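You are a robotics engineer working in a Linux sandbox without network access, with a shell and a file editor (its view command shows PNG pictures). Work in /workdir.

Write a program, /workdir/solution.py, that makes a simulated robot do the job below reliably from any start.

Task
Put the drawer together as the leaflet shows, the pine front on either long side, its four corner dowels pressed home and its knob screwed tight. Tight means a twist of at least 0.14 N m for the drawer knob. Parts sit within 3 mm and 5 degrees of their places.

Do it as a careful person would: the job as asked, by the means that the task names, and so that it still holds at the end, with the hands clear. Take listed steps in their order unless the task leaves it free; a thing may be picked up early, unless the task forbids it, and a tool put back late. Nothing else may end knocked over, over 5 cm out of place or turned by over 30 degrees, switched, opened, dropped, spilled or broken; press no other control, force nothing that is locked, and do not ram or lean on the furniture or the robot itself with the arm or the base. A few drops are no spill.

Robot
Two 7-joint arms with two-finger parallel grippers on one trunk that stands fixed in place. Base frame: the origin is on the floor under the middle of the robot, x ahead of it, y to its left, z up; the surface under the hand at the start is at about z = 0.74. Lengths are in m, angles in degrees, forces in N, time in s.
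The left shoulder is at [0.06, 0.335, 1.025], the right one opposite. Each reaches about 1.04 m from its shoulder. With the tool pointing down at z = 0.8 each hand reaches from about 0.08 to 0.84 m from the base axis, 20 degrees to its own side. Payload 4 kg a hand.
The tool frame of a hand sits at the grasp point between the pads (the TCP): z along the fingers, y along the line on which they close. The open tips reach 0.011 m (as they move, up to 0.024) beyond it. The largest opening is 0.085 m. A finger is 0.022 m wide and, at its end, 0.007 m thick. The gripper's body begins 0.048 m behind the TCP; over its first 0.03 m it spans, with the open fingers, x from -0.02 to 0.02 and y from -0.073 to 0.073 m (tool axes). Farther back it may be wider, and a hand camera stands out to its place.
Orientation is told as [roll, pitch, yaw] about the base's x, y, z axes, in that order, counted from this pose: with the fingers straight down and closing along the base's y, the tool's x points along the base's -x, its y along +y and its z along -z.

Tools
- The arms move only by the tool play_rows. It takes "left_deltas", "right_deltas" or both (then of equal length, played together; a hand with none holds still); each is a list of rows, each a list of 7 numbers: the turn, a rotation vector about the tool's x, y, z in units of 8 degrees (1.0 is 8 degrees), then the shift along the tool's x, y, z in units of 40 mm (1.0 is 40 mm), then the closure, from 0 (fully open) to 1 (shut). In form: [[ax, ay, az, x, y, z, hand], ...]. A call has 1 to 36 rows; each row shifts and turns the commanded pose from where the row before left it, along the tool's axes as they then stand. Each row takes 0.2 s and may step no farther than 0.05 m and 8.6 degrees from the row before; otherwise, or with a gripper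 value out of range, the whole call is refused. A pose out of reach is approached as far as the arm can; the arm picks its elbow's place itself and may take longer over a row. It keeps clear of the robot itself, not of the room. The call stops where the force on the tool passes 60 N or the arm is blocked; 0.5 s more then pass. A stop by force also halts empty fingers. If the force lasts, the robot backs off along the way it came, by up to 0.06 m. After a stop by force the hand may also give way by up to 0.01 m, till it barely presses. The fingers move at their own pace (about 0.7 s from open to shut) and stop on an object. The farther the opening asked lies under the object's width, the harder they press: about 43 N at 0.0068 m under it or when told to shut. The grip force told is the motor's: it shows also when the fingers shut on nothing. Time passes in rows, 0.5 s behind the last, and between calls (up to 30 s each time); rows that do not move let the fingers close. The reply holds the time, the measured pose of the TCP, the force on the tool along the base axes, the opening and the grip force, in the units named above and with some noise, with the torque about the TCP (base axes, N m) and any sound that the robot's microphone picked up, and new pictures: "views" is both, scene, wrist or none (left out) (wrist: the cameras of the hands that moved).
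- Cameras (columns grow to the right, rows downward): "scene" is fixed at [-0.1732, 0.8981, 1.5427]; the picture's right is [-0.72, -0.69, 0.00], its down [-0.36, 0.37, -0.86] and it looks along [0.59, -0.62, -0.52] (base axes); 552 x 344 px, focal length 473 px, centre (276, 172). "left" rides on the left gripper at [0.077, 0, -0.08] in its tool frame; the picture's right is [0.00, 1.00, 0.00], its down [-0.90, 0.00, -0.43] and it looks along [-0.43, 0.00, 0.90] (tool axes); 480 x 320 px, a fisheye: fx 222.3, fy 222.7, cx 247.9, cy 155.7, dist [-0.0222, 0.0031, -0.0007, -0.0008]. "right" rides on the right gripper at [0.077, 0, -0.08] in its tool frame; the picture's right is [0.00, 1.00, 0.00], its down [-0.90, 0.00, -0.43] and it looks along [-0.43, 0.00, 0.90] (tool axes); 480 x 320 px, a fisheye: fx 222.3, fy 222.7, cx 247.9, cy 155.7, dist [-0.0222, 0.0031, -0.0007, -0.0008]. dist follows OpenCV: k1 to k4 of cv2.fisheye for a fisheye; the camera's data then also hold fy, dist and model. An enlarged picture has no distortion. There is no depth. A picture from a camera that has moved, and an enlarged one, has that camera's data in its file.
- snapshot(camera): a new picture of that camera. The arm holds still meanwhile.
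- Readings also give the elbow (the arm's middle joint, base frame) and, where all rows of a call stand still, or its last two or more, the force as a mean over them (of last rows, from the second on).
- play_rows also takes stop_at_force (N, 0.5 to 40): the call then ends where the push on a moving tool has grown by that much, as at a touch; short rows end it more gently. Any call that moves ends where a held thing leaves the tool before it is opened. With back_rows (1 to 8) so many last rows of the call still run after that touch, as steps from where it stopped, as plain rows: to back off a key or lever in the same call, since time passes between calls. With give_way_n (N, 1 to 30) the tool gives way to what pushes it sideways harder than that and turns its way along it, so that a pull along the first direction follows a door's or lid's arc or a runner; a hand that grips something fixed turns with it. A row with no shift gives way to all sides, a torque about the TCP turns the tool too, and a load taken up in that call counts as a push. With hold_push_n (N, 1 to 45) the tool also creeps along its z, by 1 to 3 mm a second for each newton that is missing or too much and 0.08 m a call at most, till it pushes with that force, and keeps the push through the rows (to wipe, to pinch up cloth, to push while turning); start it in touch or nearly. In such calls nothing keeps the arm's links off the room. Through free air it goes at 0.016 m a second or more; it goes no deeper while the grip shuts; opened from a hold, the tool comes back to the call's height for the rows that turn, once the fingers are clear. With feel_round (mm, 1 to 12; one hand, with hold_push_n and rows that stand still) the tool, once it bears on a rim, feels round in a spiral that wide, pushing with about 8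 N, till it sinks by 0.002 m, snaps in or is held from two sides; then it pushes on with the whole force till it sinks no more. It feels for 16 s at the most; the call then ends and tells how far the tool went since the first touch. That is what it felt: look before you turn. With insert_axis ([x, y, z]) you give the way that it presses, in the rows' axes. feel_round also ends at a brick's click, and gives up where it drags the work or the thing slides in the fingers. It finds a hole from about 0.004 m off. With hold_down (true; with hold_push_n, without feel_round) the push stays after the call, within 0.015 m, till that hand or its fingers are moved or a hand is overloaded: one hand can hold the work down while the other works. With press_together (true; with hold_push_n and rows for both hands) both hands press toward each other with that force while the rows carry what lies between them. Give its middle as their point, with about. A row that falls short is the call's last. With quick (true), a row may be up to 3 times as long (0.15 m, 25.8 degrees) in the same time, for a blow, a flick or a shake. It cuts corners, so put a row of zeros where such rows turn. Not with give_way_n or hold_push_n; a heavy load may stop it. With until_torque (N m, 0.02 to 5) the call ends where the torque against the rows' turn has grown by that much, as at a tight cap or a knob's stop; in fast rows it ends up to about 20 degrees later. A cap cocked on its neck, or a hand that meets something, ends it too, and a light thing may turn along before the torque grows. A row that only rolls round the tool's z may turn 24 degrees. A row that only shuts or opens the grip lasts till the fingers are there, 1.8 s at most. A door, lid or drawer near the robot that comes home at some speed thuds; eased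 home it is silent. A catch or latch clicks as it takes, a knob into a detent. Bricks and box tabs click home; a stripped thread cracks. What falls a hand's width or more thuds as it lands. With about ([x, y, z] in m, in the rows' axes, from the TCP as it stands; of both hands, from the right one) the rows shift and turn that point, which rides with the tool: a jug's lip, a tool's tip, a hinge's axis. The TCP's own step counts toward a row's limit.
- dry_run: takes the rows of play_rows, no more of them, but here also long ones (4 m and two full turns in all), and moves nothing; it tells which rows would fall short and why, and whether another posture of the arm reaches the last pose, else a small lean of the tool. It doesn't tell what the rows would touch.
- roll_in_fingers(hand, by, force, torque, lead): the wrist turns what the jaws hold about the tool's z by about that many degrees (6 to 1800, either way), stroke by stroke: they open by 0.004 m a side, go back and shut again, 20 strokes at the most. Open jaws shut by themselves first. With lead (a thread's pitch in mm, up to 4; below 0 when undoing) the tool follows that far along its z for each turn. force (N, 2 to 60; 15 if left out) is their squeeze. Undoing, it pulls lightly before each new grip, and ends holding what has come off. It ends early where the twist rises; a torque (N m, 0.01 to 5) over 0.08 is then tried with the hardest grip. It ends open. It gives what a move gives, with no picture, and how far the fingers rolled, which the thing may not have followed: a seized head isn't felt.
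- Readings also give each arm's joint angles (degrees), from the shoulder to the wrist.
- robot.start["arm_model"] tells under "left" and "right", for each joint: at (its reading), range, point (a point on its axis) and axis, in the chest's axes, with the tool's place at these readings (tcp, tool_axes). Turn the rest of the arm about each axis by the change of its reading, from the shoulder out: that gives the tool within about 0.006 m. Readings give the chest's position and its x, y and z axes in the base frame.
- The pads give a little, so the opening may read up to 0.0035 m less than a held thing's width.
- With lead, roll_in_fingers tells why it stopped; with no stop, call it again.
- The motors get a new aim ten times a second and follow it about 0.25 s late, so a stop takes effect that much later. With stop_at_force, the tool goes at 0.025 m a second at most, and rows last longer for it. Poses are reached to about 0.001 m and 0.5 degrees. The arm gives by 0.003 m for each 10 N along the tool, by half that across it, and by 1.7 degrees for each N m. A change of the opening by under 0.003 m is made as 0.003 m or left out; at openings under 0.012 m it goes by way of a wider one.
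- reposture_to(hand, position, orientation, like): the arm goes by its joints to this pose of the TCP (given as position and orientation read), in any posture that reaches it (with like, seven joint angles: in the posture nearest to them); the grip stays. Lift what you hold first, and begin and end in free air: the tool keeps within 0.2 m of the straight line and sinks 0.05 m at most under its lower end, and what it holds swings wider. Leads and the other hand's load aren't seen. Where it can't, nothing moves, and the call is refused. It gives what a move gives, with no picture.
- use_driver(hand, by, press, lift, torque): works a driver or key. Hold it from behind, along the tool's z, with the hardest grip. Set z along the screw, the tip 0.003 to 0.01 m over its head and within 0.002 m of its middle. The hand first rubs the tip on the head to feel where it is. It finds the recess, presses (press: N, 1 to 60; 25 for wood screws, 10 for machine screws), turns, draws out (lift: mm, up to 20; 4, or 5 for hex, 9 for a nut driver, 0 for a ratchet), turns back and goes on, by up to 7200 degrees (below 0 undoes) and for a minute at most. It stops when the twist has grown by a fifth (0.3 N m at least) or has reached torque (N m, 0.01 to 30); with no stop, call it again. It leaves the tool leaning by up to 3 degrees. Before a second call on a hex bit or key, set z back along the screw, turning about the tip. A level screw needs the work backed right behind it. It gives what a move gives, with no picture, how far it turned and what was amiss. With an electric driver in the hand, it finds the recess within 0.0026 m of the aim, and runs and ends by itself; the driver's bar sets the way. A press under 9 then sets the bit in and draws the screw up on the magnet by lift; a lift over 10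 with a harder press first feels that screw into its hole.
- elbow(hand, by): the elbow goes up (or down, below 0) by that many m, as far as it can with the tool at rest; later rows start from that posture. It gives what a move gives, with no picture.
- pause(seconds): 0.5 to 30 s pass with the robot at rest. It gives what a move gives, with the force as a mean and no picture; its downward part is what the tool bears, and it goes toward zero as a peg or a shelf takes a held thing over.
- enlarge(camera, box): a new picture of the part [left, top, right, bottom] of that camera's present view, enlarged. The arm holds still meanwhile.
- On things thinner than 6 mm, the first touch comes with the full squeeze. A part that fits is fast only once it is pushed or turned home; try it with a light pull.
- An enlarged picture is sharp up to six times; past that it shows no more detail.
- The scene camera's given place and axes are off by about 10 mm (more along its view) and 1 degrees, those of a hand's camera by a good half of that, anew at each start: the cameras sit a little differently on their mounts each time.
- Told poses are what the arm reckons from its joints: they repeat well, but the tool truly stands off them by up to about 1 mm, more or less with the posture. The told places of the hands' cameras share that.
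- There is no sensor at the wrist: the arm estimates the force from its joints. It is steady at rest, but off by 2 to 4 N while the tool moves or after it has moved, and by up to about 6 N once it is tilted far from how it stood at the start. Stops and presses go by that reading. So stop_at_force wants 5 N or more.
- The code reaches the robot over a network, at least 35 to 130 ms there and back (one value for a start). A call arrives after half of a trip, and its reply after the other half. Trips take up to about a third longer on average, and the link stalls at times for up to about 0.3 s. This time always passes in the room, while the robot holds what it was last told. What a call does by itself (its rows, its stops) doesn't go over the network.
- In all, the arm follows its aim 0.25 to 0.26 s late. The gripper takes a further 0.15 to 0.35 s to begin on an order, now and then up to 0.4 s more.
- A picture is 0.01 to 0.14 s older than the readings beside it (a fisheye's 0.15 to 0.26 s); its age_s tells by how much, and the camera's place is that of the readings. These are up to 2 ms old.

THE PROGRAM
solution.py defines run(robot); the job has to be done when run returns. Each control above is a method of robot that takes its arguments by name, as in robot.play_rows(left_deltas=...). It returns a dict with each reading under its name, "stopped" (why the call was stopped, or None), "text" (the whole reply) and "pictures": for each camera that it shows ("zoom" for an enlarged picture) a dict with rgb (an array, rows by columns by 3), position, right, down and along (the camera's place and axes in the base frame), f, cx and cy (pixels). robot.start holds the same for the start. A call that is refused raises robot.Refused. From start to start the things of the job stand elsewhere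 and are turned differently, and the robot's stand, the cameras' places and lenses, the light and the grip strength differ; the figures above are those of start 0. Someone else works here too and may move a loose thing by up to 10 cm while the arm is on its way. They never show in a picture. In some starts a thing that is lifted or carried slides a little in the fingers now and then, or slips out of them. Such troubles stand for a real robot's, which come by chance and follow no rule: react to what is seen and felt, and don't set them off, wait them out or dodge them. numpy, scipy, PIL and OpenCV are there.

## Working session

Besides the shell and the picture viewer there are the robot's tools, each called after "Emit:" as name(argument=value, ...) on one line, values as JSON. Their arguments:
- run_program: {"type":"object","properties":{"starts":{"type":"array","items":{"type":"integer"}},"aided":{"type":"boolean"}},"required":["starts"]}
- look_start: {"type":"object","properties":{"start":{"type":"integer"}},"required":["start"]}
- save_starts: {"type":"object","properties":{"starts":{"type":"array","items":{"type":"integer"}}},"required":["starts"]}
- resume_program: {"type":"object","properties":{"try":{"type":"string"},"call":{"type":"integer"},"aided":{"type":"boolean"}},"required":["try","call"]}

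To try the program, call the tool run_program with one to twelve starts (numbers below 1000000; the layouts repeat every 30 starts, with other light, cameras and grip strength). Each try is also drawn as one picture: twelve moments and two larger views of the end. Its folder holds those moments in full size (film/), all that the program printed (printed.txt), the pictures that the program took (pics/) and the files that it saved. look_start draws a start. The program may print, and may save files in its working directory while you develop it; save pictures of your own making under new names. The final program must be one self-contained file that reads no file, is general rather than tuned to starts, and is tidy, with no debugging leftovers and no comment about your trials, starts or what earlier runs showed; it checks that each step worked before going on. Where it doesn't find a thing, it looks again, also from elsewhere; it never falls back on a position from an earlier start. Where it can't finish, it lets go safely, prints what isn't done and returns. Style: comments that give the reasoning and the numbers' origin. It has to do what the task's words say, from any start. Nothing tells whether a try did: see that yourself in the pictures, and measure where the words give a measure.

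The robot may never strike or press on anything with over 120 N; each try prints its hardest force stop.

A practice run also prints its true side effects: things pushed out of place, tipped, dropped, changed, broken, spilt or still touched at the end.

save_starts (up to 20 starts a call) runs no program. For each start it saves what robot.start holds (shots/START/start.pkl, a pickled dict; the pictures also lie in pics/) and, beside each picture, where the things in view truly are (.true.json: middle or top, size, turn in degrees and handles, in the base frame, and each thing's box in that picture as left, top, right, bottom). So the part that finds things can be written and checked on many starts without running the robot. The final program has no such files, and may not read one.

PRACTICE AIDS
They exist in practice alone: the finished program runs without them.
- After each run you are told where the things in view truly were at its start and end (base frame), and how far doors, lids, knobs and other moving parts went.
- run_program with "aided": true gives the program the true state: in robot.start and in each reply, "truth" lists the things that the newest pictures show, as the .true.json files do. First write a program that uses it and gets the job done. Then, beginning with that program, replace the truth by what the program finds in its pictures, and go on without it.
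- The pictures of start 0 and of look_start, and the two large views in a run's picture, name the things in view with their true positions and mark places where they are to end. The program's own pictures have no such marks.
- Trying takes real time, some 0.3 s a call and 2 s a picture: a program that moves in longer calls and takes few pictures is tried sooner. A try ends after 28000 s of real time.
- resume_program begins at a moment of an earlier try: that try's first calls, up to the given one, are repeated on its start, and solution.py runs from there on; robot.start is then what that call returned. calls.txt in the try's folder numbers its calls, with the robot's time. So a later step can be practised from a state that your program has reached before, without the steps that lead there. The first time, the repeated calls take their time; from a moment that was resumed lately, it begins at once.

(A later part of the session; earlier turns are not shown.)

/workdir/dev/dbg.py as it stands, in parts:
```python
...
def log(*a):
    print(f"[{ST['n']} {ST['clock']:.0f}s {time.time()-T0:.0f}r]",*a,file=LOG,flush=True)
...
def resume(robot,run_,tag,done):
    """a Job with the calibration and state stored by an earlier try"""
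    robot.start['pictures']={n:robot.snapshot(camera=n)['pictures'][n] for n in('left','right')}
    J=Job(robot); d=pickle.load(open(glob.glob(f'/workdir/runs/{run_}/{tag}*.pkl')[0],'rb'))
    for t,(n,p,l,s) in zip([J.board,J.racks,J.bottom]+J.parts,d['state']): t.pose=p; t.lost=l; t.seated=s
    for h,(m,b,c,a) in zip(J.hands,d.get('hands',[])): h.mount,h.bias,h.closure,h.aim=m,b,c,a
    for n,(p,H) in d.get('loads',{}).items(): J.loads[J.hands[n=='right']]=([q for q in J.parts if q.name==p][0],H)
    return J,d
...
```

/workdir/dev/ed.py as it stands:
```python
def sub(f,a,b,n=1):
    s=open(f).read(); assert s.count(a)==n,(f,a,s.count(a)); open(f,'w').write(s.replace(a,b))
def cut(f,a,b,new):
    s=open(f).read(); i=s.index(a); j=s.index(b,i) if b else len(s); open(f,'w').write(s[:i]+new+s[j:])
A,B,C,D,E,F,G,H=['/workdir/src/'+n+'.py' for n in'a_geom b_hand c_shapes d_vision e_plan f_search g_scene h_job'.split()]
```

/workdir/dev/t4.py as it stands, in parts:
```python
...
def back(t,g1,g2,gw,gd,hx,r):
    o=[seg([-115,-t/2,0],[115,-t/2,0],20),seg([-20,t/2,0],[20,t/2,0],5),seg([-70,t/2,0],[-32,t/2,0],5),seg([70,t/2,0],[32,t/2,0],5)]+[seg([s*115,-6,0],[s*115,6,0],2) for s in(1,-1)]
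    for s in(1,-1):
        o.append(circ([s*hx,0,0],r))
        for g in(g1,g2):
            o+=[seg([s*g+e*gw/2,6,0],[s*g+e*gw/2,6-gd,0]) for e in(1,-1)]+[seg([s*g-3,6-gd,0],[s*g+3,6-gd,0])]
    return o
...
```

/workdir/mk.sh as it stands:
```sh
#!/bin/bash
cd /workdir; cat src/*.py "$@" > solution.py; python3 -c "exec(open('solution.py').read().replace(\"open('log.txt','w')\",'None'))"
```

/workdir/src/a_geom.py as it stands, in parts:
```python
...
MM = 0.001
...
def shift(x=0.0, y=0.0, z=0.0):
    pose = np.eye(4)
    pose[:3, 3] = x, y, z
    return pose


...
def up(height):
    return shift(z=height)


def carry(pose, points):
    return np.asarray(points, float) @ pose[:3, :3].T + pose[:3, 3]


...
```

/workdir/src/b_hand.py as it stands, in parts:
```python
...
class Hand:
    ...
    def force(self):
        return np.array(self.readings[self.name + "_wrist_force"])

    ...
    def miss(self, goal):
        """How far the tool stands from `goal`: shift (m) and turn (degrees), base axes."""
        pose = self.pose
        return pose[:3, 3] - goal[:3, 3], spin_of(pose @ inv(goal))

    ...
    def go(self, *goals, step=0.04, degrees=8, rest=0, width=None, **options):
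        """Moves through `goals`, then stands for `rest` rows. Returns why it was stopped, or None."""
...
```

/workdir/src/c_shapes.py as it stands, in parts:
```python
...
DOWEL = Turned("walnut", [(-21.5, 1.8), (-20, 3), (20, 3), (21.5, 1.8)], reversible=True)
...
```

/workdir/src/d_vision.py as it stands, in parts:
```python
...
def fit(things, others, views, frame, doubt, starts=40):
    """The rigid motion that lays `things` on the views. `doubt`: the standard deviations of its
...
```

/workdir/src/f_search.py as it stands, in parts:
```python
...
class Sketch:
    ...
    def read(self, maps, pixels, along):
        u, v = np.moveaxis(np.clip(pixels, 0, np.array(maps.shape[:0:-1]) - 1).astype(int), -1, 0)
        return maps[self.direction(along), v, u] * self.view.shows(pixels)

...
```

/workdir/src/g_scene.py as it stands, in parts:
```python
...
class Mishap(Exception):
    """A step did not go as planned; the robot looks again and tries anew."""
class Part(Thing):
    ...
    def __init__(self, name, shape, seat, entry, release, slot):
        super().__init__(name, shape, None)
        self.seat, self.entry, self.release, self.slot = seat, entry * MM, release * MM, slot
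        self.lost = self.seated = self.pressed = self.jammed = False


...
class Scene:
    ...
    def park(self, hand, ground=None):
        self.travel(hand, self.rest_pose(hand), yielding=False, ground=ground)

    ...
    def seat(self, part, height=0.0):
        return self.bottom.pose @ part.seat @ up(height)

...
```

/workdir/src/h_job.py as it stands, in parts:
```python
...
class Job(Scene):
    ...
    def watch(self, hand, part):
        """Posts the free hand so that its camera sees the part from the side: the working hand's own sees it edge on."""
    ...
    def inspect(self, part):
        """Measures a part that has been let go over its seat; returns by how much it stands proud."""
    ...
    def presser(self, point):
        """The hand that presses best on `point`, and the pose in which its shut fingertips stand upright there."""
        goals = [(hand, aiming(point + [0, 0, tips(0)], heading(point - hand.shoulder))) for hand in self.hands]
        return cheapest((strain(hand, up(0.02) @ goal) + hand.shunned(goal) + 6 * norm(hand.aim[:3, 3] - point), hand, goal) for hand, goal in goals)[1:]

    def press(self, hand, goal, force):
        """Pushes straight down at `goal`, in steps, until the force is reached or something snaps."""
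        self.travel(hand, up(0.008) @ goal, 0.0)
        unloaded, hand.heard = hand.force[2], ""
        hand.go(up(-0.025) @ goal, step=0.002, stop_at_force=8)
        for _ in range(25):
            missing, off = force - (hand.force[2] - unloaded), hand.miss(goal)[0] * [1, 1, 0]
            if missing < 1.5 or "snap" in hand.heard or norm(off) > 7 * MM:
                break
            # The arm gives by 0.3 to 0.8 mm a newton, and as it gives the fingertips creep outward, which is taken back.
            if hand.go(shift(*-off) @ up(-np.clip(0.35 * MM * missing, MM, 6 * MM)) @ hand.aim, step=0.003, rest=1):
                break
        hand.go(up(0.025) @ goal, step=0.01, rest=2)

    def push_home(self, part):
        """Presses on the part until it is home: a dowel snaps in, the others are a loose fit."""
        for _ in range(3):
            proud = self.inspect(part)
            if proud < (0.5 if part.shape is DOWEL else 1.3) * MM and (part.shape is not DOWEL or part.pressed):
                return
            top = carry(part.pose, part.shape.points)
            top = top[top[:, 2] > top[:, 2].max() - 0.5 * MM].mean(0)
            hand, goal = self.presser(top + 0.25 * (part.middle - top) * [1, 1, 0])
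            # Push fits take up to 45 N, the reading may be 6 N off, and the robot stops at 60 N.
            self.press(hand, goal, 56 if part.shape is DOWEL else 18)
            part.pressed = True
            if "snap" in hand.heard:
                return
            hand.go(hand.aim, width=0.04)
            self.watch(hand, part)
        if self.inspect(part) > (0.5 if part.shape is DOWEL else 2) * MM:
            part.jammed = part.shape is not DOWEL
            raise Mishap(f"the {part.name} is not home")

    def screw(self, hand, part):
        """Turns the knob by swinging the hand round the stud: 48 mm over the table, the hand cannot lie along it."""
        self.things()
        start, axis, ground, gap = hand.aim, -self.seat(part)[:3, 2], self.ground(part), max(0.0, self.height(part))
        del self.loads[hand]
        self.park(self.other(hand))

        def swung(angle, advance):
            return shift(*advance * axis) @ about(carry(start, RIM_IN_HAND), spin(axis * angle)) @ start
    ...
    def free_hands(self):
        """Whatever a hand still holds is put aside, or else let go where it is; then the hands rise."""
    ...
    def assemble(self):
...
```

```bash
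cd /workdir && cut -c1-260 runs/036_start1/log.txt | tail -12; grep -h "pressed" runs/032_start*/log.txt | cut -c1-330; cat src/d_vision.py | head -200
```

```text
[3 976s 13r]    stop right stopped in row 9 (right hand): the force on the tool changed by as much as  F [1.3 0.5 0.2] w 0.0
[10 985s 48r]    stop right stopped in row 1 (right hand): the arm was blocked; the commanded pose is now the measured one F [0.4 1.3 0.8] w 0.0
[10 985s 48r] small -8:9[1] -16:18[1] -23:27[2] -31:36[2] -33:37[2] -35:39[1] 0:1![2]
[16 993s 60r]    stop right stopped in row 10 (right hand): the force on the tool changed by as much as F [ 1.   1.6 -0.6] w 0.0
[24 1005s 111r]    stop right stopped in row 1 (right hand): the arm was blocked (hand on something outside); the commanded pose is now the measured one F [0.4 0.4 3.3] w 0.0
[25 1006s 114r] hold -7:8[1] -15:18[1] -23:27[1] -31:36[1] -31:46[2] -31:46[2] -33:46[2] 0:3![1] -2:5[1]
[30 1014s 125r]    stop right stopped in row 10 (right hand): the force on the tool changed by as much as F [ 0.9  0.7 -0.5] w 0.0
[36 1021s 160r]    stop right stopped in row 1 (right hand): the arm was blocked (hand on something outside); the commanded pose is now the measured one F [-1.3 -0.8  0.9] w 0.0
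[36 1021s 160r] big -8:8[1] -16:17[1] -23:27[1] -31:35[1] -36:41[1] 0:1![3]
[213 427s 457r]   pressed heard: snap  846.6:-0,0,-1 837.5:1,-0,-0 837.1:1,0,7 836.9:-1,3,16 836.7:-1,2,22 836.3:-2,3,30 836.1:-3,6,38 835.2:-4,6,44 863.3:0,-0,1 [34. 52. -7. 60.  6. 69. -3.]
[249 481s 535r]   pressed heard: snap  846.0:2,-0,0 837.6:1,0,1 837.0:0,0,8 837.0:-0,1,14 836.7:-0,1,20 836.5:-0,2,25 835.4:-0,3,31 853.3:2,-2,0 [ 31.  78.   0.   2.  -0. 100.   0.]
[275 536s 603r]   pressed   845.0:1,1,-2 837.3:1,0,-0 837.1:1,0,5 836.8:0,0,12 836.6:0,-0,19 836.5:-0,-1,25 836.4:0,-1,31 836.3:0,-1,38 837.0:0,-0,0 860.8:1,-0,1 [ 28.  62.  12.  38. -10.  81.   4.]
[310 590s 682r]   pressed heard: snap  846.3:2,-1,2 837.6:-1,-0,2 837.2:-0,-1,8 837.1:-1,-1,16 836.8:-1,0,24 836.7:-0,0,30 836.5:-2,1,38 835.5:-1,0,45 863.2:1,-1,-1 [ 29.  57.  36.  55. -31.  76.  17.]
[351 653s 761r]   pressed heard: snap  846.7:0,-1,2 837.5:0,-2,2 837.1:-0,-2,10 836.9:-3,-0,21 836.6:-4,-0,29 835.4:-5,1,38 863.4:1,1,-0 [ 40.  41.  36.  89. -27.  59.  23.]
[217 430s 429r]   pressed heard: snap  846.8:0,-2,1 838.2:-0,0,3 837.8:-1,1,10 837.2:-2,3,16 836.4:-3,3,22 863.0:0,-1,0 [41. 56.  0. 51. -0. 73.  1.]
[250 476s 478r]   pressed heard: snap  871.9:-0,-1,1 890.5:-1,-1,1 889.4:-1,0,0 908.6:-0,0,1 904.4:-0,-0,1 [ 35.  74.  17.   2. -18.  98.   2.]
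[272 524s 535r]   pressed heard: snap  846.2:2,-0,2 838.0:1,-2,1 837.7:0,-3,8 837.4:-2,-1,14 837.1:-2,-2,21 837.0:-2,-2,26 836.1:-5,-4,34 863.4:0,-2,-1 [22. 58.  5. 46. -4. 76.  2.]
[303 576s 622r]   pressed heard: snap  846.3:0,0,0 838.2:-1,0,2 837.7:-1,-1,10 837.4:0,0,16 837.4:-1,-0,23 837.2:-1,-0,30 836.9:-2,0,37 836.1:-2,0,44 863.2:-0,-0,0 [ 33.  60.  41.  50. -35.  80.  16.]
[335 627s 683r]   pressed heard: snap  846.8:-0,1,1 838.2:1,-0,4 837.8:-1,-0,12 836.3:-1,0,20 863.2:0,-2,0 [ 46.  45.  41.  85. -31.  62.  25.]


# ---------------------------------------------------------------- pictures and edge fitting

class View:
    """A picture of a hand's camera, the camera's true pose, and the hands that it may show."""

    def __init__(self, picture, hand, hands):
        self.picture, self.tool, self.name = picture, hand.pose, hand.name
        self.image = picture["rgb"].astype(np.float32)
        self.hands = [Thing(h.name, hull_at(h.width), h.pose) for h in hands]
        # The place is reckoned from the tool's reading, since that is what the moves go by.
        u, _, v = np.linalg.svd(np.c_[picture["right"], picture["down"], picture["along"]])
        self.camera = self.tool @ CAMERA
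        self.camera[:3, :3] = u @ v
        self.camera = self.tool @ hand.mount @ inv(self.tool) @ self.camera

    def through(self, camera):
        view = copy(self)
        view.camera = camera
        return view

    @property
    def eye(self):
        return self.camera[:3, 3]

    def project(self, points):
        local, lens = (np.asarray(points) - self.eye) @ self.camera[:3, :3], self.picture
        if lens.get("model") == "fisheye":
            radius = norm(local[..., :2], axis=-1, keepdims=True) + 1e-12
            angle = np.arctan2(radius, local[..., 2:])
            flat = local[..., :2] / radius * angle * np.polyval([*lens["dist"][::-1], 1], angle ** 2)
        else:
            flat = local[..., :2] / np.maximum(local[..., 2:], 1e-3)
        return flat * [lens["f"], lens.get("fy", lens["f"])] + [lens["cx"], lens["cy"]]

    def shows(self, pixels, margin=3):
        within = ((pixels > margin) & (pixels < np.array(self.image.shape[1::-1]) - margin)).all(-1)
        if self.picture.get("model") == "fisheye":       # the lens's circle ends about a radian from its axis
            within &= norm(pixels - [self.picture["cx"], self.picture["cy"]], axis=-1) < 0.95 * self.picture["f"]
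        return within

    def sample(self, pixels):
        grid = (pixels.reshape(len(pixels), -1, 2) - 0.5).astype(np.float32)
        return cv2.remap(self.image, grid, None, cv2.INTER_LINEAR, borderMode=cv2.BORDER_REPLICATE).reshape(*pixels.shape[:-1], 3)


def cast(things, eye, rays):
    """What unit rays meet first: distance, index of the thing (-1: none), face normal (0: a peg)."""
    depth, who, facing = np.full(len(rays), np.inf), np.full(len(rays), -1), np.zeros((len(rays), 3))
    for index, thing in enumerate(things):
        boxes = np.r_[thing.shape.boxes, thing.shape.pegs] - carry(inv(thing.pose), eye)
        slopes = 1 / (rays @ thing.pose[:3, :3] + 1e-12)
        a, b = boxes.min((0, 1)) * slopes, boxes.max((0, 1)) * slopes
        live = np.flatnonzero(np.maximum(np.minimum(a, b).max(1), 0) < np.minimum(np.maximum(a, b).min(1), depth))
        if not len(live):
            continue
        a, b = boxes[:, 0] * slopes[live, None], boxes[:, 1] * slopes[live, None]
        entry = np.minimum(a, b)
        near = entry.max(2)
        near[(near > np.maximum(a, b).min(2)) | (near < 0)] = np.inf
        first = near.argmin(1)
        rows = np.flatnonzero(near.min(1) < depth[live])
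        hit, first = live[rows], first[rows]
        depth[hit], who[hit] = near[rows, first], index
        facing[hit] = thing.pose[:3, :3].T[entry[rows, first].argmax(1)] * (first < len(thing.shape.boxes))[:, None]
    return depth, who, facing


class Edges:
    """The edges of `things` that a view should show, and the steps of colour found across each."""

    def __init__(self, view, things, others):
        self.view = view
        outlines = [thing.shape.outline(carry(inv(thing.pose), view.eye)) for thing in things]
        ends = np.vstack([carry(thing.pose, pieces) for thing, (pieces, _) in zip(things, outlines)])
        marks = np.concatenate([marks for _, marks in outlines])
        owner = np.repeat(np.arange(len(things)), [len(pieces) for pieces, _ in outlines])
        pixels = view.project(ends)
        keep = view.shows(pixels).all(1) & (norm(pixels[:, 1] - pixels[:, 0], axis=1) > 1.5)
        ends, marks, owner, pixels = ends[keep], marks[keep], owner[keep], pixels[keep]
        points, along = ends.mean(1), pixels[:, 1] - pixels[:, 0]
        middle, across = view.project(points), unit(along[:, ::-1] * [-1, 1])
        # pixels across the edge for each metre that the point moves
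        gain = np.stack([((view.project(points + step) - middle) * across).sum(1) for step in np.eye(3) * 1e-5], 1) * 1e5

        # What lies a pixel to either side tells whether the edge is in sight and how strong it should be.
        round_ones = np.array([isinstance(thing.shape, Turned) for thing in things])
        scene = [thing for thing, is_round in zip(things, round_ones) if not is_round] + list(others) + view.hands
        aside = gain / (gain ** 2).sum(1, keepdims=True)
        depth, who, facing = cast(scene, view.eye, unit(np.r_[points - aside, points + aside] - view.eye))
        depth, who, facing = depth.reshape(2, -1), who.reshape(2, -1), facing.reshape(2, -1, 3)
        stuff = np.array([thing.shape.stuff for thing in scene] + ["table"])[who]
        distance = norm(points - view.eye, axis=1)
        behind = depth - distance
        slack = 0.3 * MM + 3 * norm(aside, axis=1)
        own = who == (np.cumsum(~round_ones) - 1)[owner]
        flush = (stuff[0] == stuff[1]) & ((facing[0] * facing[1]).sum(1) ** 2 > 0.97)
        weight = np.where(stuff[0] != stuff[1], 1.0, np.where(flush, 0.25 * (abs(np.subtract(*np.minimum(behind, 1))) > 4 * slack), 0.6))
        weight = np.where(marks, 1.0, weight) * (own & (abs(behind) < 4 * slack)).any(0) * ((behind > -slack) | own & (behind > -4 * slack)).all(0) * (behind > -slack).any(0)
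        weight = np.where(round_ones[owner], 1.0 * (behind > -slack).all(0), weight)
        weight *= ~((who >= 0) & ~facing.any(2)).any(0) | round_ones[owner] & (behind > 0).all(0)
        weight *= np.minimum(norm(ends[:, 1] - ends[:, 0], axis=1) / (6 * MM), 1) ** 0.5 * np.minimum(norm(along, axis=1) / 6, 1)
        keep = weight > 0
        self.points, self.gain, self.weight, self.owner = points[keep], gain[keep], weight[keep], owner[keep]
        self.middle, self.along, self.across = middle[keep], along[keep], across[keep]
        self.stuff, self.own = stuff[:, keep], own[:, keep]

    def lever(self, frame):
        """Pixels across each edge for a shift (m) along and a turn (degrees) about the axes of `frame`."""
        moment = np.radians(np.cross(self.points - frame[:3, 3], self.gain))
        return np.c_[self.gain @ frame[:3, :3], moment @ frame[:3, :3]]

    def measure(self, reach, count=4):
        """Offsets (pixels) and strengths (0 to 1) of the clearest steps within `reach` of each edge."""
        if not len(reach):
            return np.zeros((2, 0, count))
        offsets = np.arange(-np.ceil(reach.max()) - 3, np.ceil(reach.max()) + 4)
        lengthwise = np.linspace(-0.4, 0.4, 9)[:, None, None] * self.along[:, None, None]
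        profile = self.view.sample(self.middle[:, None, None] + lengthwise + offsets[:, None] * self.across[:, None, None]).mean(1)
        slope = norm(gaussian_filter1d(profile, 1.0, axis=1, order=1, mode="nearest"), axis=2)
        contrast = slope / (norm(gaussian_filter1d(profile, 2.0, axis=1, mode="nearest"), axis=2) + 40)
        before, at, after = slope[:, :-2], slope[:, 1:-1], slope[:, 2:]
        where = offsets[1:-1] + 0.5 * (before - after) / np.minimum(before - 2 * at + after, -1e-6)
        strength = contrast[:, 1:-1] ** 2 / (contrast[:, 1:-1] ** 2 + 0.03 ** 2)
        strength *= (at >= before) & (at > after) & (abs(where) < reach[:, None])
        best = np.argsort(-strength, axis=1)[:, :count]
        return np.stack([np.take_along_axis(np.clip(where, -99, 99), best, 1), np.take_along_axis(strength, best, 1)])

    def shown(self):
        """For each edge, from 0 to 1: how clearly the picture has a step there, within a pixel or 0.25 mm."""
        tolerance = np.maximum(1.0, 0.25 * MM * norm(self.gain, axis=1))
        return agreement(0 * tolerance, *self.measure(3 * tolerance), tolerance)[0]


def moved(frame, motion):
    return frame @ shift(*motion[:3]) @ spin(motion[3:]) @ inv(frame)


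def agreement(shifts, offsets, strengths, tolerance):
    """For edges moved by `shifts` pixels: how well the best step of each agrees, and where it lies."""
    fits = strengths * np.exp(-0.5 * ((offsets - shifts[..., None]) / tolerance[..., None]) ** 2)
    best = fits.argmax(-1)
    return np.take_along_axis(fits, best[..., None], -1)[..., 0], offsets[np.arange(len(offsets)), best]


def solve(lever, weight, offsets, strengths, prior, starts):
    """The motion (in standard deviations, expected at `prior`) that lays the edges on the steps.
    Parallel edges lie close, so it starts from many guesses, each with a tolerance that shrinks."""
    guesses = np.random.default_rng(0).normal(size=(starts, lever.shape[1]))
    guesses[0] = 0
    wide = np.maximum(0.3 * norm(lever, axis=1), 1.0) if starts > 1 else np.ones(len(lever))
    squares = (lever[:, :, None] * lever[:, None]).reshape(len(lever), -1)
    for share in (1, 1, 0.7, 0.7, 0.4, 0.4, 0.2, 0, 0, 0):
        tolerance = wide ** share * 0.8
        fits, targets = agreement(guesses @ lever.T, offsets, strengths, tolerance)
        trust = weight * fits / tolerance ** 2
        normal = (trust @ squares).reshape(len(guesses), *[lever.shape[1]] * 2) + np.eye(lever.shape[1])
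        scores = fits @ weight - 0.5 * ((guesses - prior) ** 2).sum(1)
        guesses = np.linalg.solve(normal, ((trust * targets) @ lever + prior)[..., None])[..., 0]
    return guesses[scores.argmax()]


def fit(things, others, views, frame, doubt, starts=40):
    """The rigid motion that lays `things` on the views. `doubt`: the standard deviations of its
    shift (mm) along and its turn (degrees) about the axes of `frame`."""
    doubt = np.asarray(doubt, float) * [MM, MM, MM, 1, 1, 1]
    total = np.zeros(6)
    for breadth, tries in ((1.0, starts), (0.3, starts // 4 + 1), (0.0, 1)):
        edges = [Edges(view, [thing.at(moved(frame, total * doubt) @ thing.pose) for thing in things], others) for view in views]
        levers = [e.lever(moved(frame, total * doubt) @ frame) * doubt for e in edges]
        if sum(map(len, levers)) < 6:
            break
        steps = np.concatenate([e.measure(np.clip(2.5 * breadth * norm(lever, axis=1), 3, 50)) for e, lever in zip(edges, levers)], 1)
        total += solve(np.vstack(levers), np.concatenate([e.weight for e in edges]), *steps, -total, tries)
    return moved(frame, total * doubt)


def evidence(things, others, views):
    """The weight of the edges that should show, and the share of it that does."""
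    edges = [Edges(view, things, others) for view in views]
    expected = sum(e.weight.sum() for e in edges)
    return expected, sum(e.shown() @ e.weight for e in edges) / (expected + 1e-9)
```

```bash
cd /workdir && grep -h -A1 -B1 "pressed" runs/032_start*/log.txt | grep inspect | cut -c1-150; cat > /tmp/e1.py <<'EOF'
exec(open('/workdir/dev/ed.py').read())
cut(H,"        for _ in range(25):\n            missing, off","    def screw(",'''        for _ in range(25):
            pushed, off, lag = hand.force[2] - unloaded, hand.miss(goal)[0] * [1, 1, 0], hand.miss(hand.aim)[0][2]
            if pushed > force - 1.5 or "snap" in hand.heard or norm(off) > 7 * MM:
                break
            # The arm gives by 0.3 to 0.9 mm a newton and counts as blocked from 36 mm on; its own push control gets some 7 N farther.
            if lag > 0.03 and pushed < 43 and hand.go(hand.aim, rest=8, hold_push_n=45):
                break
            # As the arm gives, the fingertips creep outward, which is taken back.
            deeper = np.clip(min(0.35 * MM * (force - pushed), 0.031 - lag), 1.5 * MM, 6 * MM)
            if hand.go(shift(*-off) @ up(-deeper) @ hand.aim, step=0.003, rest=1):
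                break
        hand.go(up(0.025) @ goal, step=0.01, rest=2)
        hand.aim = hand.pose

    def push_home(self, part):
        """Presses on the part until it is home: a dowel snaps in over its last millimetre, the others are a loose fit."""
        for _ in range(3):
            if self.inspect(part) < 1.3 * MM and part.shape is not DOWEL:
                return
            top = carry(part.pose, part.shape.points)
            top = top[top[:, 2] > top[:, 2].max() - 0.5 * MM].mean(0)
            hand, goal = self.presser(top + 0.25 * (part.middle - top) * [1, 1, 0])
            # Push fits take up to 45 N, the reading may be 6 N off, and the robot stops at 60 N.
            self.press(hand, goal, 56 if part.shape is DOWEL else 18)
            if "snap" in hand.heard:
                return
            hand.go(hand.aim, width=0.04)
            self.watch(hand, part)
        if self.inspect(part) > (0.6 if part.shape is DOWEL else 2) * MM:
            part.jammed = part.shape is not DOWEL
            raise Mishap(f"the {part.name} is not home")

''')
sub(G,"self.lost = self.seated = self.pressed = self.jammed = False","self.lost = self.seated = self.jammed = False")
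EOF
python3 /tmp/e1.py
cat > dev/p4.py <<'EOF'
def run(robot):
    try:
        J,d=resume(robot,'032_start1','d056',0)
        t=J.parts[-2]; t.pose,t.seated=J.seat(t),True
        J.assemble(); J.free_hands()
        for h in J.hands: J.park(h)
        print([p.name for p in J.parts if not p.seated])
    except Exception: log(traceback.format_exc()); print(traceback.format_exc()[-600:])
EOF
./mk.sh dev/dbg.py dev/p4.py
```

```text
[277 536s 604r]   inspect 0.2 [-0.   0.2  0.2 -0.1 -0.1  0. ] [6.48, 0.85] d025_inspect
```

Emit:
resume_program(try="runs/032_start1", call=537, aided=true)

```text
start 1: the program ran to its end; ended at 1292 s after 117 calls; force stops 0; side effects: none; picture: runs/037_start1/film.png
truly, at the start (base frame, m): drawer side middle [0.75, 0.375, 0.782], turned -90.0 degrees; drawer side middle [0.75, 0.327, 0.782], turned 90.0 degrees; drawer back middle [0.67, -0.18, 0.782], turned 0.0 degrees; pine drawer front middle [0.67, -0.25, 0.779], turned 0.0 degrees; long divider middle [0.67, -0.1, 0.78], turned 0.0 degrees; long divider middle [0.67, -0.138, 0.78], turned 0.0 degrees; short divider middle [0.585, 0.375, 0.78], turned -90.0 degrees; short divider middle [0.585, 0.337, 0.78], turned -90.0 degrees; short divider middle [0.585, 0.299, 0.78], turned -90.0 degrees; short divider middle [0.585, 0.261, 0.78], turned -90.0 degrees; pencil trough middle [0.757, 0.038, 0.764], turned 88.0 degrees; drawer knob middle [0.589, 0.229, 0.767], turned 77.0 degrees; drawer bottom middle [0.615, 0.06, 0.764], turned -90.0 degrees; drawer board middle [0.67, 0.06, 0.756], turned -90.0 degrees
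truly, at the end (base frame, m): drawer side middle [0.614, 0.168, 0.788], turned -89.0 degrees; drawer side middle [0.616, -0.05, 0.788], turned 91.0 degrees; drawer back middle [0.679, 0.06, 0.788], turned 90.0 degrees; pine drawer front middle [0.545, 0.059, 0.788], turned -90.0 degrees; long divider middle [0.645, 0.059, 0.786], turned 90.0 degrees; long divider middle [0.585, 0.059, 0.786], turned 90.0 degrees; short divider middle [0.615, 0.136, 0.786], turned -89.0 degrees; short divider middle [0.615, 0.086, 0.786], turned -89.0 degrees; short divider middle [0.615, 0.034, 0.786], turned -89.0 degrees; short divider middle [0.616, -0.016, 0.786], turned -89.0 degrees; pencil trough middle [0.616, 0.06, 0.801], turned -90.0 degrees; drawer knob middle [0.533, 0.059, 0.788], turned -90.0 degrees; walnut dowel middle [0.55, 0.168, 0.792], turned -167.0 degrees; walnut dowel middle [0.678, 0.169, 0.792], turned -82.0 degrees; walnut dowel middle [0.552, -0.05, 0.792], turned 173.0 degrees; walnut dowel middle [0.68, -0.049, 0.792], turned 171.0 degrees
[]
```

```bash
cd /workdir && cut -c1-200 runs/037_start1/log.txt | grep -v "sweep" ; grep -c sweep runs/037_start1/log.txt; grep sweep runs/037_start1/log.txt | cut -c1-80 | awk 'NR%4==1'
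```

```text
[0 0s 2r] INSTALL knob [588.3 228.9 766.9] x[100   0   0] z[  0  -1 100]
[0 0s 2r]  pick cost 2.6 w26 [4.5 7. ] grip [-9.6  0.  17. ] x[-77   0 -64] z[ 64   0 -77] | left [588.3 238.5 783.9] lean[-39.7   0. ] b90 left [510.9  59.7 797.9] lean[  0.2 -50. ] b0
[2 973s 9r]   confirm knob  [ 1.   1.   1.2 -0.2  0.2  0. ] [32. 84.] 
[8 981s 16r]   grasp 25.6 [0.4 0.8 1.8]
[12 999s 40r]   watch right [ 467.1 -124.7  868.2] lean[ 59.1 -10.4] b80
[14 999s 41r]   sight [ 0.6 -0.3  1.1 -0.4  0.2  0.3] [45. 74.] rel seat [-25.6  -0.3   0.5] d001_sight
[17 1000s 45r]   sight [ 0.2  0.1 -0.2  0.1 -0.1 -0.1] [44. 77.] rel seat [-15.3  -0.8   0.8] d002_sight
[26 1017s 102r]   confirm knob  [ 0.   1.3 -0.4 -0.   0.4 -0.1] [34. 83.] 
[26 1017s 102r] range -28 44 0.004711626104214717 [-0.6  1.4  0.3] [-1.4  1.5 -0. ]
[89 1224s 681r] twist 0.33 [ 1.4 -3.1  0.1]
[92 1231s 694r] twist 0.41 [ 0.1 -3.2 -1.5]
[96 1242s 700r]   watch right [ 478.2 -123.9  868.1] lean[ 59.1 -10.4] b80
[98 1242s 701r]   inspect 0.4 [-0.3 -0.1  0.4 -0.   0.8  0.2] [62.5, 0.73] d003_inspect
[98 1242s 701r]  survey [614.7  60.  764.3]
[101 1250s 705r]   UNWIND left [ 360.  420. 1000.] lean[-0.  0.] b-0 [-1.  -1.6  1.1  0.2  0.1  0.2] [ -82.   20.  -83.  110. -159.  -69.  171.] 0.0
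[103 1263s 711r]     reposture_to left [ -87.   25.  -97.  102. -155.  -82.  165.] [-35.   5. -20. 111.   2.  65.  15.] [  1.5   2.  -61.8  -0.3  -0.   -0.4]
[108 1274s 717r]     right hand SHORT: row 1 [ 50.   7.  75. 113.  -7.  65.  28.]
[108 1274s 717r]     elbow right [ 57.  24.  99. 113. -25.  72.  52.] [ 50.   7.  75. 113.  -7.  65.  28.] [-0.1  0.  -0.2  0.1  0.1 -0.1]
[112 1283s 721r]     left hand SHORT: row 1 [-11.  34. -21.  98. -23.  34.  73.]
[112 1283s 721r]     elbow left [-28.  43. -50.  97.  14.  33.  41.] [-11.  34. -21.  98. -23.  34.  73.] [ 0.1 -0.1  0.1 -0.   0.   0. ]
[113 1283s 722r]   follow racks [-0.3  0.3 -0.   0.   0.   0. ] [716.  69.  72.]
[113 1283s 723r]   follow bottom [-0.2 -0.3 -0.   0.   0.   0.4] [1888.   69.   76.]
68
[24 1015s 97r]    sweep 0 23.5 [-2.6  1.2 -0.3] 17.2
[29 1026s 125r]    sweep 0 33 [-3.2  1.3  0.3] 0.2
[33 1039s 163r]    sweep 144 33 [ 0.2  0.1 -0.6] 0.1
[37 1053s 203r]    sweep 288 33 [-0.8 -0.3  2.5] 0.1
[41 1066s 241r]    sweep 432 33 [-0.7 -0.3  1. ] 0.1
[45 1078s 283r]    sweep 576 33 [ 0.   1.9 -0.6] 0.0
[49 1092s 319r]    sweep 720 33 [-1.6  0.   0. ] 0.2
[53 1106s 352r]    sweep 864 33 [-1.1  1.1 -0.3] 0.0
[57 1120s 388r]    sweep 1008 33 [-0.1  2.   0.3] 0.1
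[61 1133s 421r]    sweep 1152 33 [ 1.7 -0.3 -0.3] 0.1
[65 1146s 457r]    sweep 1296 33 [-0.1  1.2  0.2] 0.1
[69 1160s 497r]    sweep 1440 33 [-0.8  1.3  0. ] 0.0
[73 1173s 535r]    sweep 1584 33 [-0.1  0.6 -1.8] 0.0
[77 1186s 576r]    sweep 1728 33 [-0.9  0.1  0.4] 0.0
[81 1199s 616r]    sweep 1872 33 [-1.7  0.   0. ] 0.0
[85 1212s 653r]    sweep 2016 33 [-1.1 -0.8  0.2] 0.1
[90 1226s 682r]    sweep 2160 33 [-0.3  0.5  0.2] 0.0
```

View /workdir/runs/037_start1/film.png

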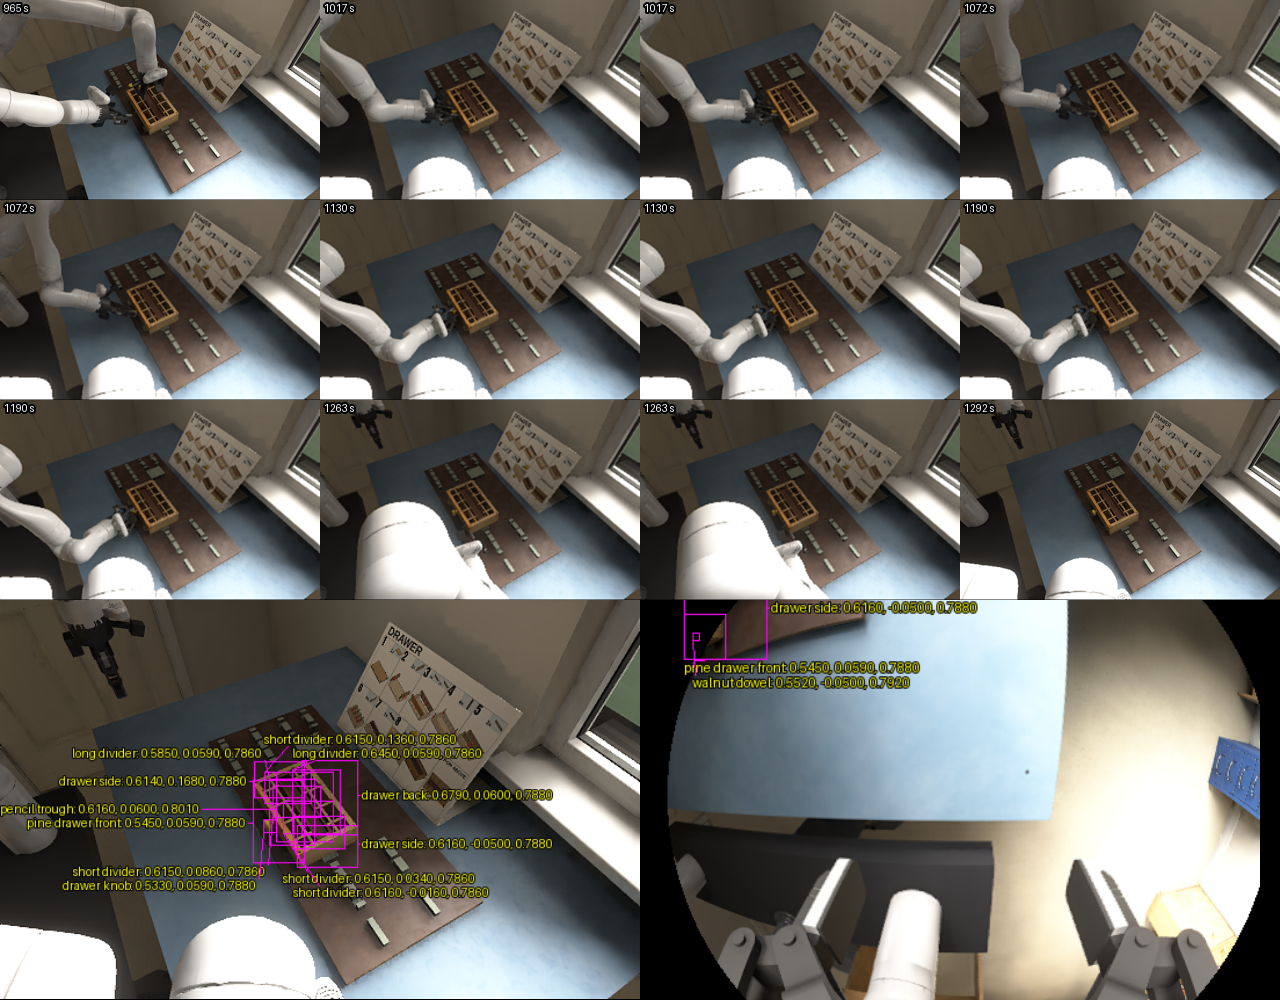

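```bash
cd /workdir && ./mk.sh dev/dbg.py
```

```text
(no output)
```

Emit:
run_program(starts=[13,25], aided=true)

```text
start 13: the program ran to its end; ended at 1370 s after 702 calls; force stops 0; side effects: none; picture: runs/038_start13/film.png
truly, at the start (base frame, m): drawer side middle [0.75, 0.425, 0.782], turned -90.0 degrees; drawer side middle [0.75, 0.377, 0.782], turned 90.0 degrees; drawer back middle [0.67, -0.13, 0.782], turned 0.0 degrees; pine drawer front middle [0.67, -0.2, 0.779], turned 0.0 degrees; long divider middle [0.67, -0.05, 0.78], turned 0.0 degrees; long divider middle [0.67, -0.088, 0.78], turned 0.0 degrees; short divider middle [0.585, 0.425, 0.78], turned -90.0 degrees; short divider middle [0.585, 0.387, 0.78], turned -90.0 degrees; short divider middle [0.585, 0.349, 0.78], turned -90.0 degrees; short divider middle [0.585, 0.311, 0.78], turned -90.0 degrees; pencil trough middle [0.805, 0.198, 0.764], turned -87.0 degrees; drawer knob middle [0.545, 0.27, 0.767], turned -90.0 degrees; drawer bottom middle [0.615, 0.11, 0.764], turned -90.0 degrees; drawer board middle [0.67, 0.11, 0.756], turned -90.0 degrees
truly, at the end (base frame, m): drawer side middle [0.614, 0.219, 0.788], turned -90.0 degrees; drawer side middle [0.616, 0.001, 0.788], turned 91.0 degrees; drawer back middle [0.679, 0.111, 0.788], turned 90.0 degrees; pine drawer front middle [0.545, 0.109, 0.788], turned -90.0 degrees; long divider middle [0.645, 0.11, 0.786], turned -89.0 degrees; long divider middle [0.585, 0.109, 0.786], turned 91.0 degrees; short divider middle [0.614, 0.186, 0.786], turned -89.0 degrees; short divider middle [0.615, 0.136, 0.786], turned -89.0 degrees; short divider middle [0.615, 0.084, 0.786], turned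 -89.0 degrees; short divider middle [0.616, 0.034, 0.786], turned -89.0 degrees; pencil trough middle [0.615, 0.111, 0.801], turned -89.0 degrees; drawer knob middle [0.533, 0.109, 0.788], turned 87.0 degrees; walnut dowel middle [0.55, 0.219, 0.792], turned -33.0 degrees; walnut dowel middle [0.678, 0.219, 0.792], turned -54.0 degrees; walnut dowel middle [0.552, 0.001, 0.792], turned -101.0 degrees; walnut dowel middle [0.68, 0.001, 0.792], turned -173.0 degrees
Trying again: the right arm cannot get there.
Trying again: the trough had to be laid down for another grip.
The drawer is assembled.

start 25: the program ran to its end; ended at 829 s after 407 calls; force stops 0; side effects: none; picture: runs/038_start25/film.png
truly, at the start (base frame, m): drawer side middle [0.7, 0.425, 0.782], turned -90.0 degrees; drawer side middle [0.7, 0.377, 0.782], turned 90.0 degrees; drawer back middle [0.62, -0.13, 0.782], turned 0.0 degrees; pine drawer front middle [0.62, -0.2, 0.779], turned 0.0 degrees; long divider middle [0.62, -0.05, 0.78], turned 0.0 degrees; long divider middle [0.62, -0.088, 0.78], turned 0.0 degrees; short divider middle [0.535, 0.425, 0.78], turned -90.0 degrees; short divider middle [0.535, 0.387, 0.78], turned -90.0 degrees; short divider middle [0.535, 0.349, 0.78], turned -90.0 degrees; short divider middle [0.535, 0.311, 0.78], turned -90.0 degrees; pencil trough middle [0.715, 0.11, 0.764], turned -90.0 degrees; drawer knob middle [0.523, 0.253, 0.767], turned 173.0 degrees; drawer bottom middle [0.565, 0.11, 0.764], turned -90.0 degrees; drawer board middle [0.62, 0.11, 0.756], turned -90.0 degrees
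truly, at the end (base frame, m): drawer side middle [0.565, 0.218, 0.788], turned -90.0 degrees; drawer side middle [0.565, 0.0, 0.788], turned 90.0 degrees; drawer back middle [0.629, 0.109, 0.788], turned 90.0 degrees; pine drawer front middle [0.496, 0.11, 0.788], turned -90.0 degrees; long divider middle [0.62, -0.05, 0.78], turned 0.0 degrees; long divider middle [0.62, -0.088, 0.78], turned 0.0 degrees; short divider middle [0.535, 0.425, 0.78], turned -90.0 degrees; short divider middle [0.535, 0.387, 0.78], turned -90.0 degrees; short divider middle [0.535, 0.349, 0.78], turned -90.0 degrees; short divider middle [0.535, 0.311, 0.78], turned -90.0 degrees; pencil trough middle [0.715, 0.11, 0.764], turned -90.0 degrees; drawer knob middle [0.523, 0.253, 0.767], turned 173.0 degrees; walnut dowel middle [0.665, 0.322, 0.78], turned -90.0 degrees; walnut dowel middle [0.693, 0.229, 0.758], turned -64.0 degrees; drawer bottom middle [0.565, 0.109, 0.764], turned -90.0 degrees
Trying again: the right arm cannot get there.
Trying again: the left hand was stopped: stopped in row 7 (left hand): the held thing left the tool; the commanded pose is now the measured one.
Trying again: there is no room to grip the dowel 3.
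Trying again: there is no room to grip the dowel 3.
Trying again: there is no room to grip the dowel 3.
Trying again: there is no room to grip the dowel 3.
Trying again: there is no room to grip the dowel 3.
Trying again: there is no room to grip the dowel 3.
Trying again: there is no room to grip the dowel 3.
Trying again: there is no room to grip the dowel 3.
Trying again: there is no room to grip the dowel 3.
Not done: dowel 3, dowel 4, long divider 1, long divider 2, short divider 1, short divider 2, short divider 3, short divider 4, trough, knob.
```

```bash
cd /workdir; grep -n -E "UNWIND|RECOVER|SHORT|blocked|twist|range|set down|pressed" runs/038_start13/log.txt | cut -c1-230
```

```text
1:[9 27s 16r]     right hand SHORT: row 1 [ 23.  38. -21. 122. -18. -28.  25.]
3:[13 37s 22r]   UNWIND right [ 360. -420. 1000.] lean[-0.  0.] b0 [-0.2  0.4  1.2 -0.1 -0.2 -0.4] [ -81.   17.  -78.  110. -162.  -67.  175.] 0.0
5:[22 69s 39r]     left hand SHORT: row 1 [  68.   43.   21.  104.   52.   39. -124.]
7:[25 80s 45r]     left hand SHORT: row 1 [-22.  44. -16. 103. -55.  42. 127.]
11:[35 99s 58r]     right hand SHORT: row 1 [-18.  37. -20.  81. -19.  51.  74.]
16:[43 120s 72r]     left hand SHORT: row 1 [ 60.  26.  28. 101.  20.  40. -70.]
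23:[56 154s 98r]     left hand SHORT: row 1 [ 39.  43.  27.  70.  12.  65. -84.]
59:[131 273s 224r]     left hand SHORT: row 1 [ 59.  31.  24. 128. -53. -20.  15.]
76:[159 328s 305r]     left hand SHORT: row 1 [-10.  23.  14. 115. -51.  73.  25.]
98:[218 417s 434r]   pressed heard: snap  26/846.3:1,1,-1 8/838.6:1,0,0 0/838.2:-0,2,8 -5/838.0:-1,2,17 -11/837.7:-3,4,24 -16/836.6:-6,6,32 -49/863.3:1,1,-1 [ 46.  49.  24.  69. -20.  66.  14.]
110:[250 465s 502r]   pressed heard: snap  27/845.5:1,1,-0 8/838.6:-0,1,1 0/838.2:-0,1,7 -5/838.0:0,2,14 -10/836.9:1,2,19 -42/862.8:1,1,0 [ 32.  68.  19.  25. -17.  89.   4.]
122:[283 513s 569r]   pressed heard: snap  27/846.1:1,0,-2 7/838.7:0,1,0 0/838.4:2,0,6 -5/838.1:1,1,14 -11/838.1:1,0,22 -17/837.9:0,1,29 -23/837.7:1,1,36 -28/836.5:1,0,36 -56/862.9:0,0,0 [ 19.  53.  21.  58. -18.  71.  11.]
134:[317 561s 630r]   pressed heard: snap  26/846.3:2,-1,-1 7/838.7:2,1,0 1/838.2:2,1,9 -5/837.9:-2,1,20 -10/836.5:-2,1,26 -42/862.9:1,1,-1 [ 26.  38.  22.  90. -16.  55.  14.]
149:[351 627s 699r]     right hand SHORT: row 16 (row 16: joint 7 at its end (1 is at the shoulder); short by 0.013 m and 5.0 degrees) [   1.   85. -110.   71.  -88.  -87.  175.]
150:[353 634s 706r]     right hand SHORT: row 1 [  16.   40.  -19.   88. -132.  -36.  116.]
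152:[353 634s 706r]   UNWIND right [586.  108.7 884.7] lean[29.9  0.1] b90 [  82.4 -195.9   15.6   -0.1   -0.1  -89.9] [  16.   40.  -19.   88. -132.  -36.  116.] 0.1
153:[355 640s 712r]     right hand SHORT: row 15 (row 15: joint 7 at its end (1 is at the shoulder); short by 0.006 m and 3.0 degrees) [   2.   86. -114.   74.  -87.  -90.  175.]
154:[357 648s 717r]     right hand SHORT: row 1 [  14.   24.  -30.  101. -132.  -43.  109.]
156:[357 648s 717r]   UNWIND right [586.  108.7 884.7] lean[29.9  0.1] b90 [ -35.4 -196.3   95.1    0.1   -0.4  -89.7] [  14.   24.  -30.  101. -132.  -43.  109.] 0.1
157:[359 653s 722r]     right hand SHORT: row 15 (row 15: joint 7 at its end (1 is at the shoulder); short by 0.007 m and 3.0 degrees) [   2.   86. -116.   74.  -87.  -91.  175.]
158:[361 660s 727r]     right hand SHORT: row 1 [  11.   20.  -34.   94. -139.  -52.  118.]
160:[361 660s 727r] RECOVER long divider 2 Mishap('the right arm cannot get there')
161:[362 661s 728r]  set down right [423.8 228.7 800.1] lean[29.6 -5.3] b80
162:[364 668s 733r]     right hand SHORT: row 1 [  26.   56.  -43.   88. -129.  -24.  171.]
164:[364 668s 733r]   UNWIND right [423.8 228.7 812.1] lean[29.6 -5.3] b80 [ 0.3 -1.1 -0.6  0.1 -0.2  0.1] [  26.   56.  -43.   88. -129.  -24.  171.] 0.4
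165:[367 674s 738r]     right hand SHORT: row 1 [  28.   56.  -41.   88. -134.  -23.  175.]
167:[367 674s 738r]   UNWIND right [423.8 228.7 812.1] lean[29.6 -5.3] b80 [-0.7  0.2  0.2 -0.1 -0.1  0.1] [  28.   56.  -41.   88. -134.  -23.  175.] 0.4
168:[370 680s 742r]     right hand SHORT: row 1 [  26.   57.  -44.   88. -128.  -25.  170.]
173:[376 693s 750r]     right hand SHORT: row 1 [ -81.   21.  -83.  110. -158.  -69.  171.]
175:[376 693s 750r]   UNWIND right [ 360. -420. 1000.] lean[-0.  0.] b0 [ 0.3  0.1 -0.1  0.   0.   0.1] [ -81.   21.  -83.  110. -158.  -69.  171.] 0.0
184:[397 747s 783r]     right hand SHORT: row 1 [ 21.  50. -13.  69. -21.  50.  74.]
256:[540 964s 1103r]  set down left [432.8  32.9 776.4] lean[-13.    7.5] b60
259:[545 978s 1114r] RECOVER trough Mishap('the trough had to be laid down for another grip')
284:[601 1083s 1222r] range -28 40 0.00487502918283822 [-1.1  1.9 -0.8] [-1.5  2.4 -1.1]
353:[670 1298s 1708r] twist 0.35 [-0.7 -4.  -0.4]
356:[673 1305s 1727r] twist 0.14 [ 0.5 -4.5  0.2]
359:[676 1312s 1745r] twist 0.33 [ 0.7 -5.7 -1.1]
366:[685 1331s 1759r]   UNWIND left [ 360.  420. 1000.] lean[-0.  0.] b-0 [-1.2 -0.5  1.   0.2 -0.2 -0.1] [ -81.   17.  -79.  110. -162.  -67.  176.] 0.0
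368:[695 1362s 1779r]     left hand SHORT: row 1 [-18.  35. -23.  98. -22.  37.  77.]
```

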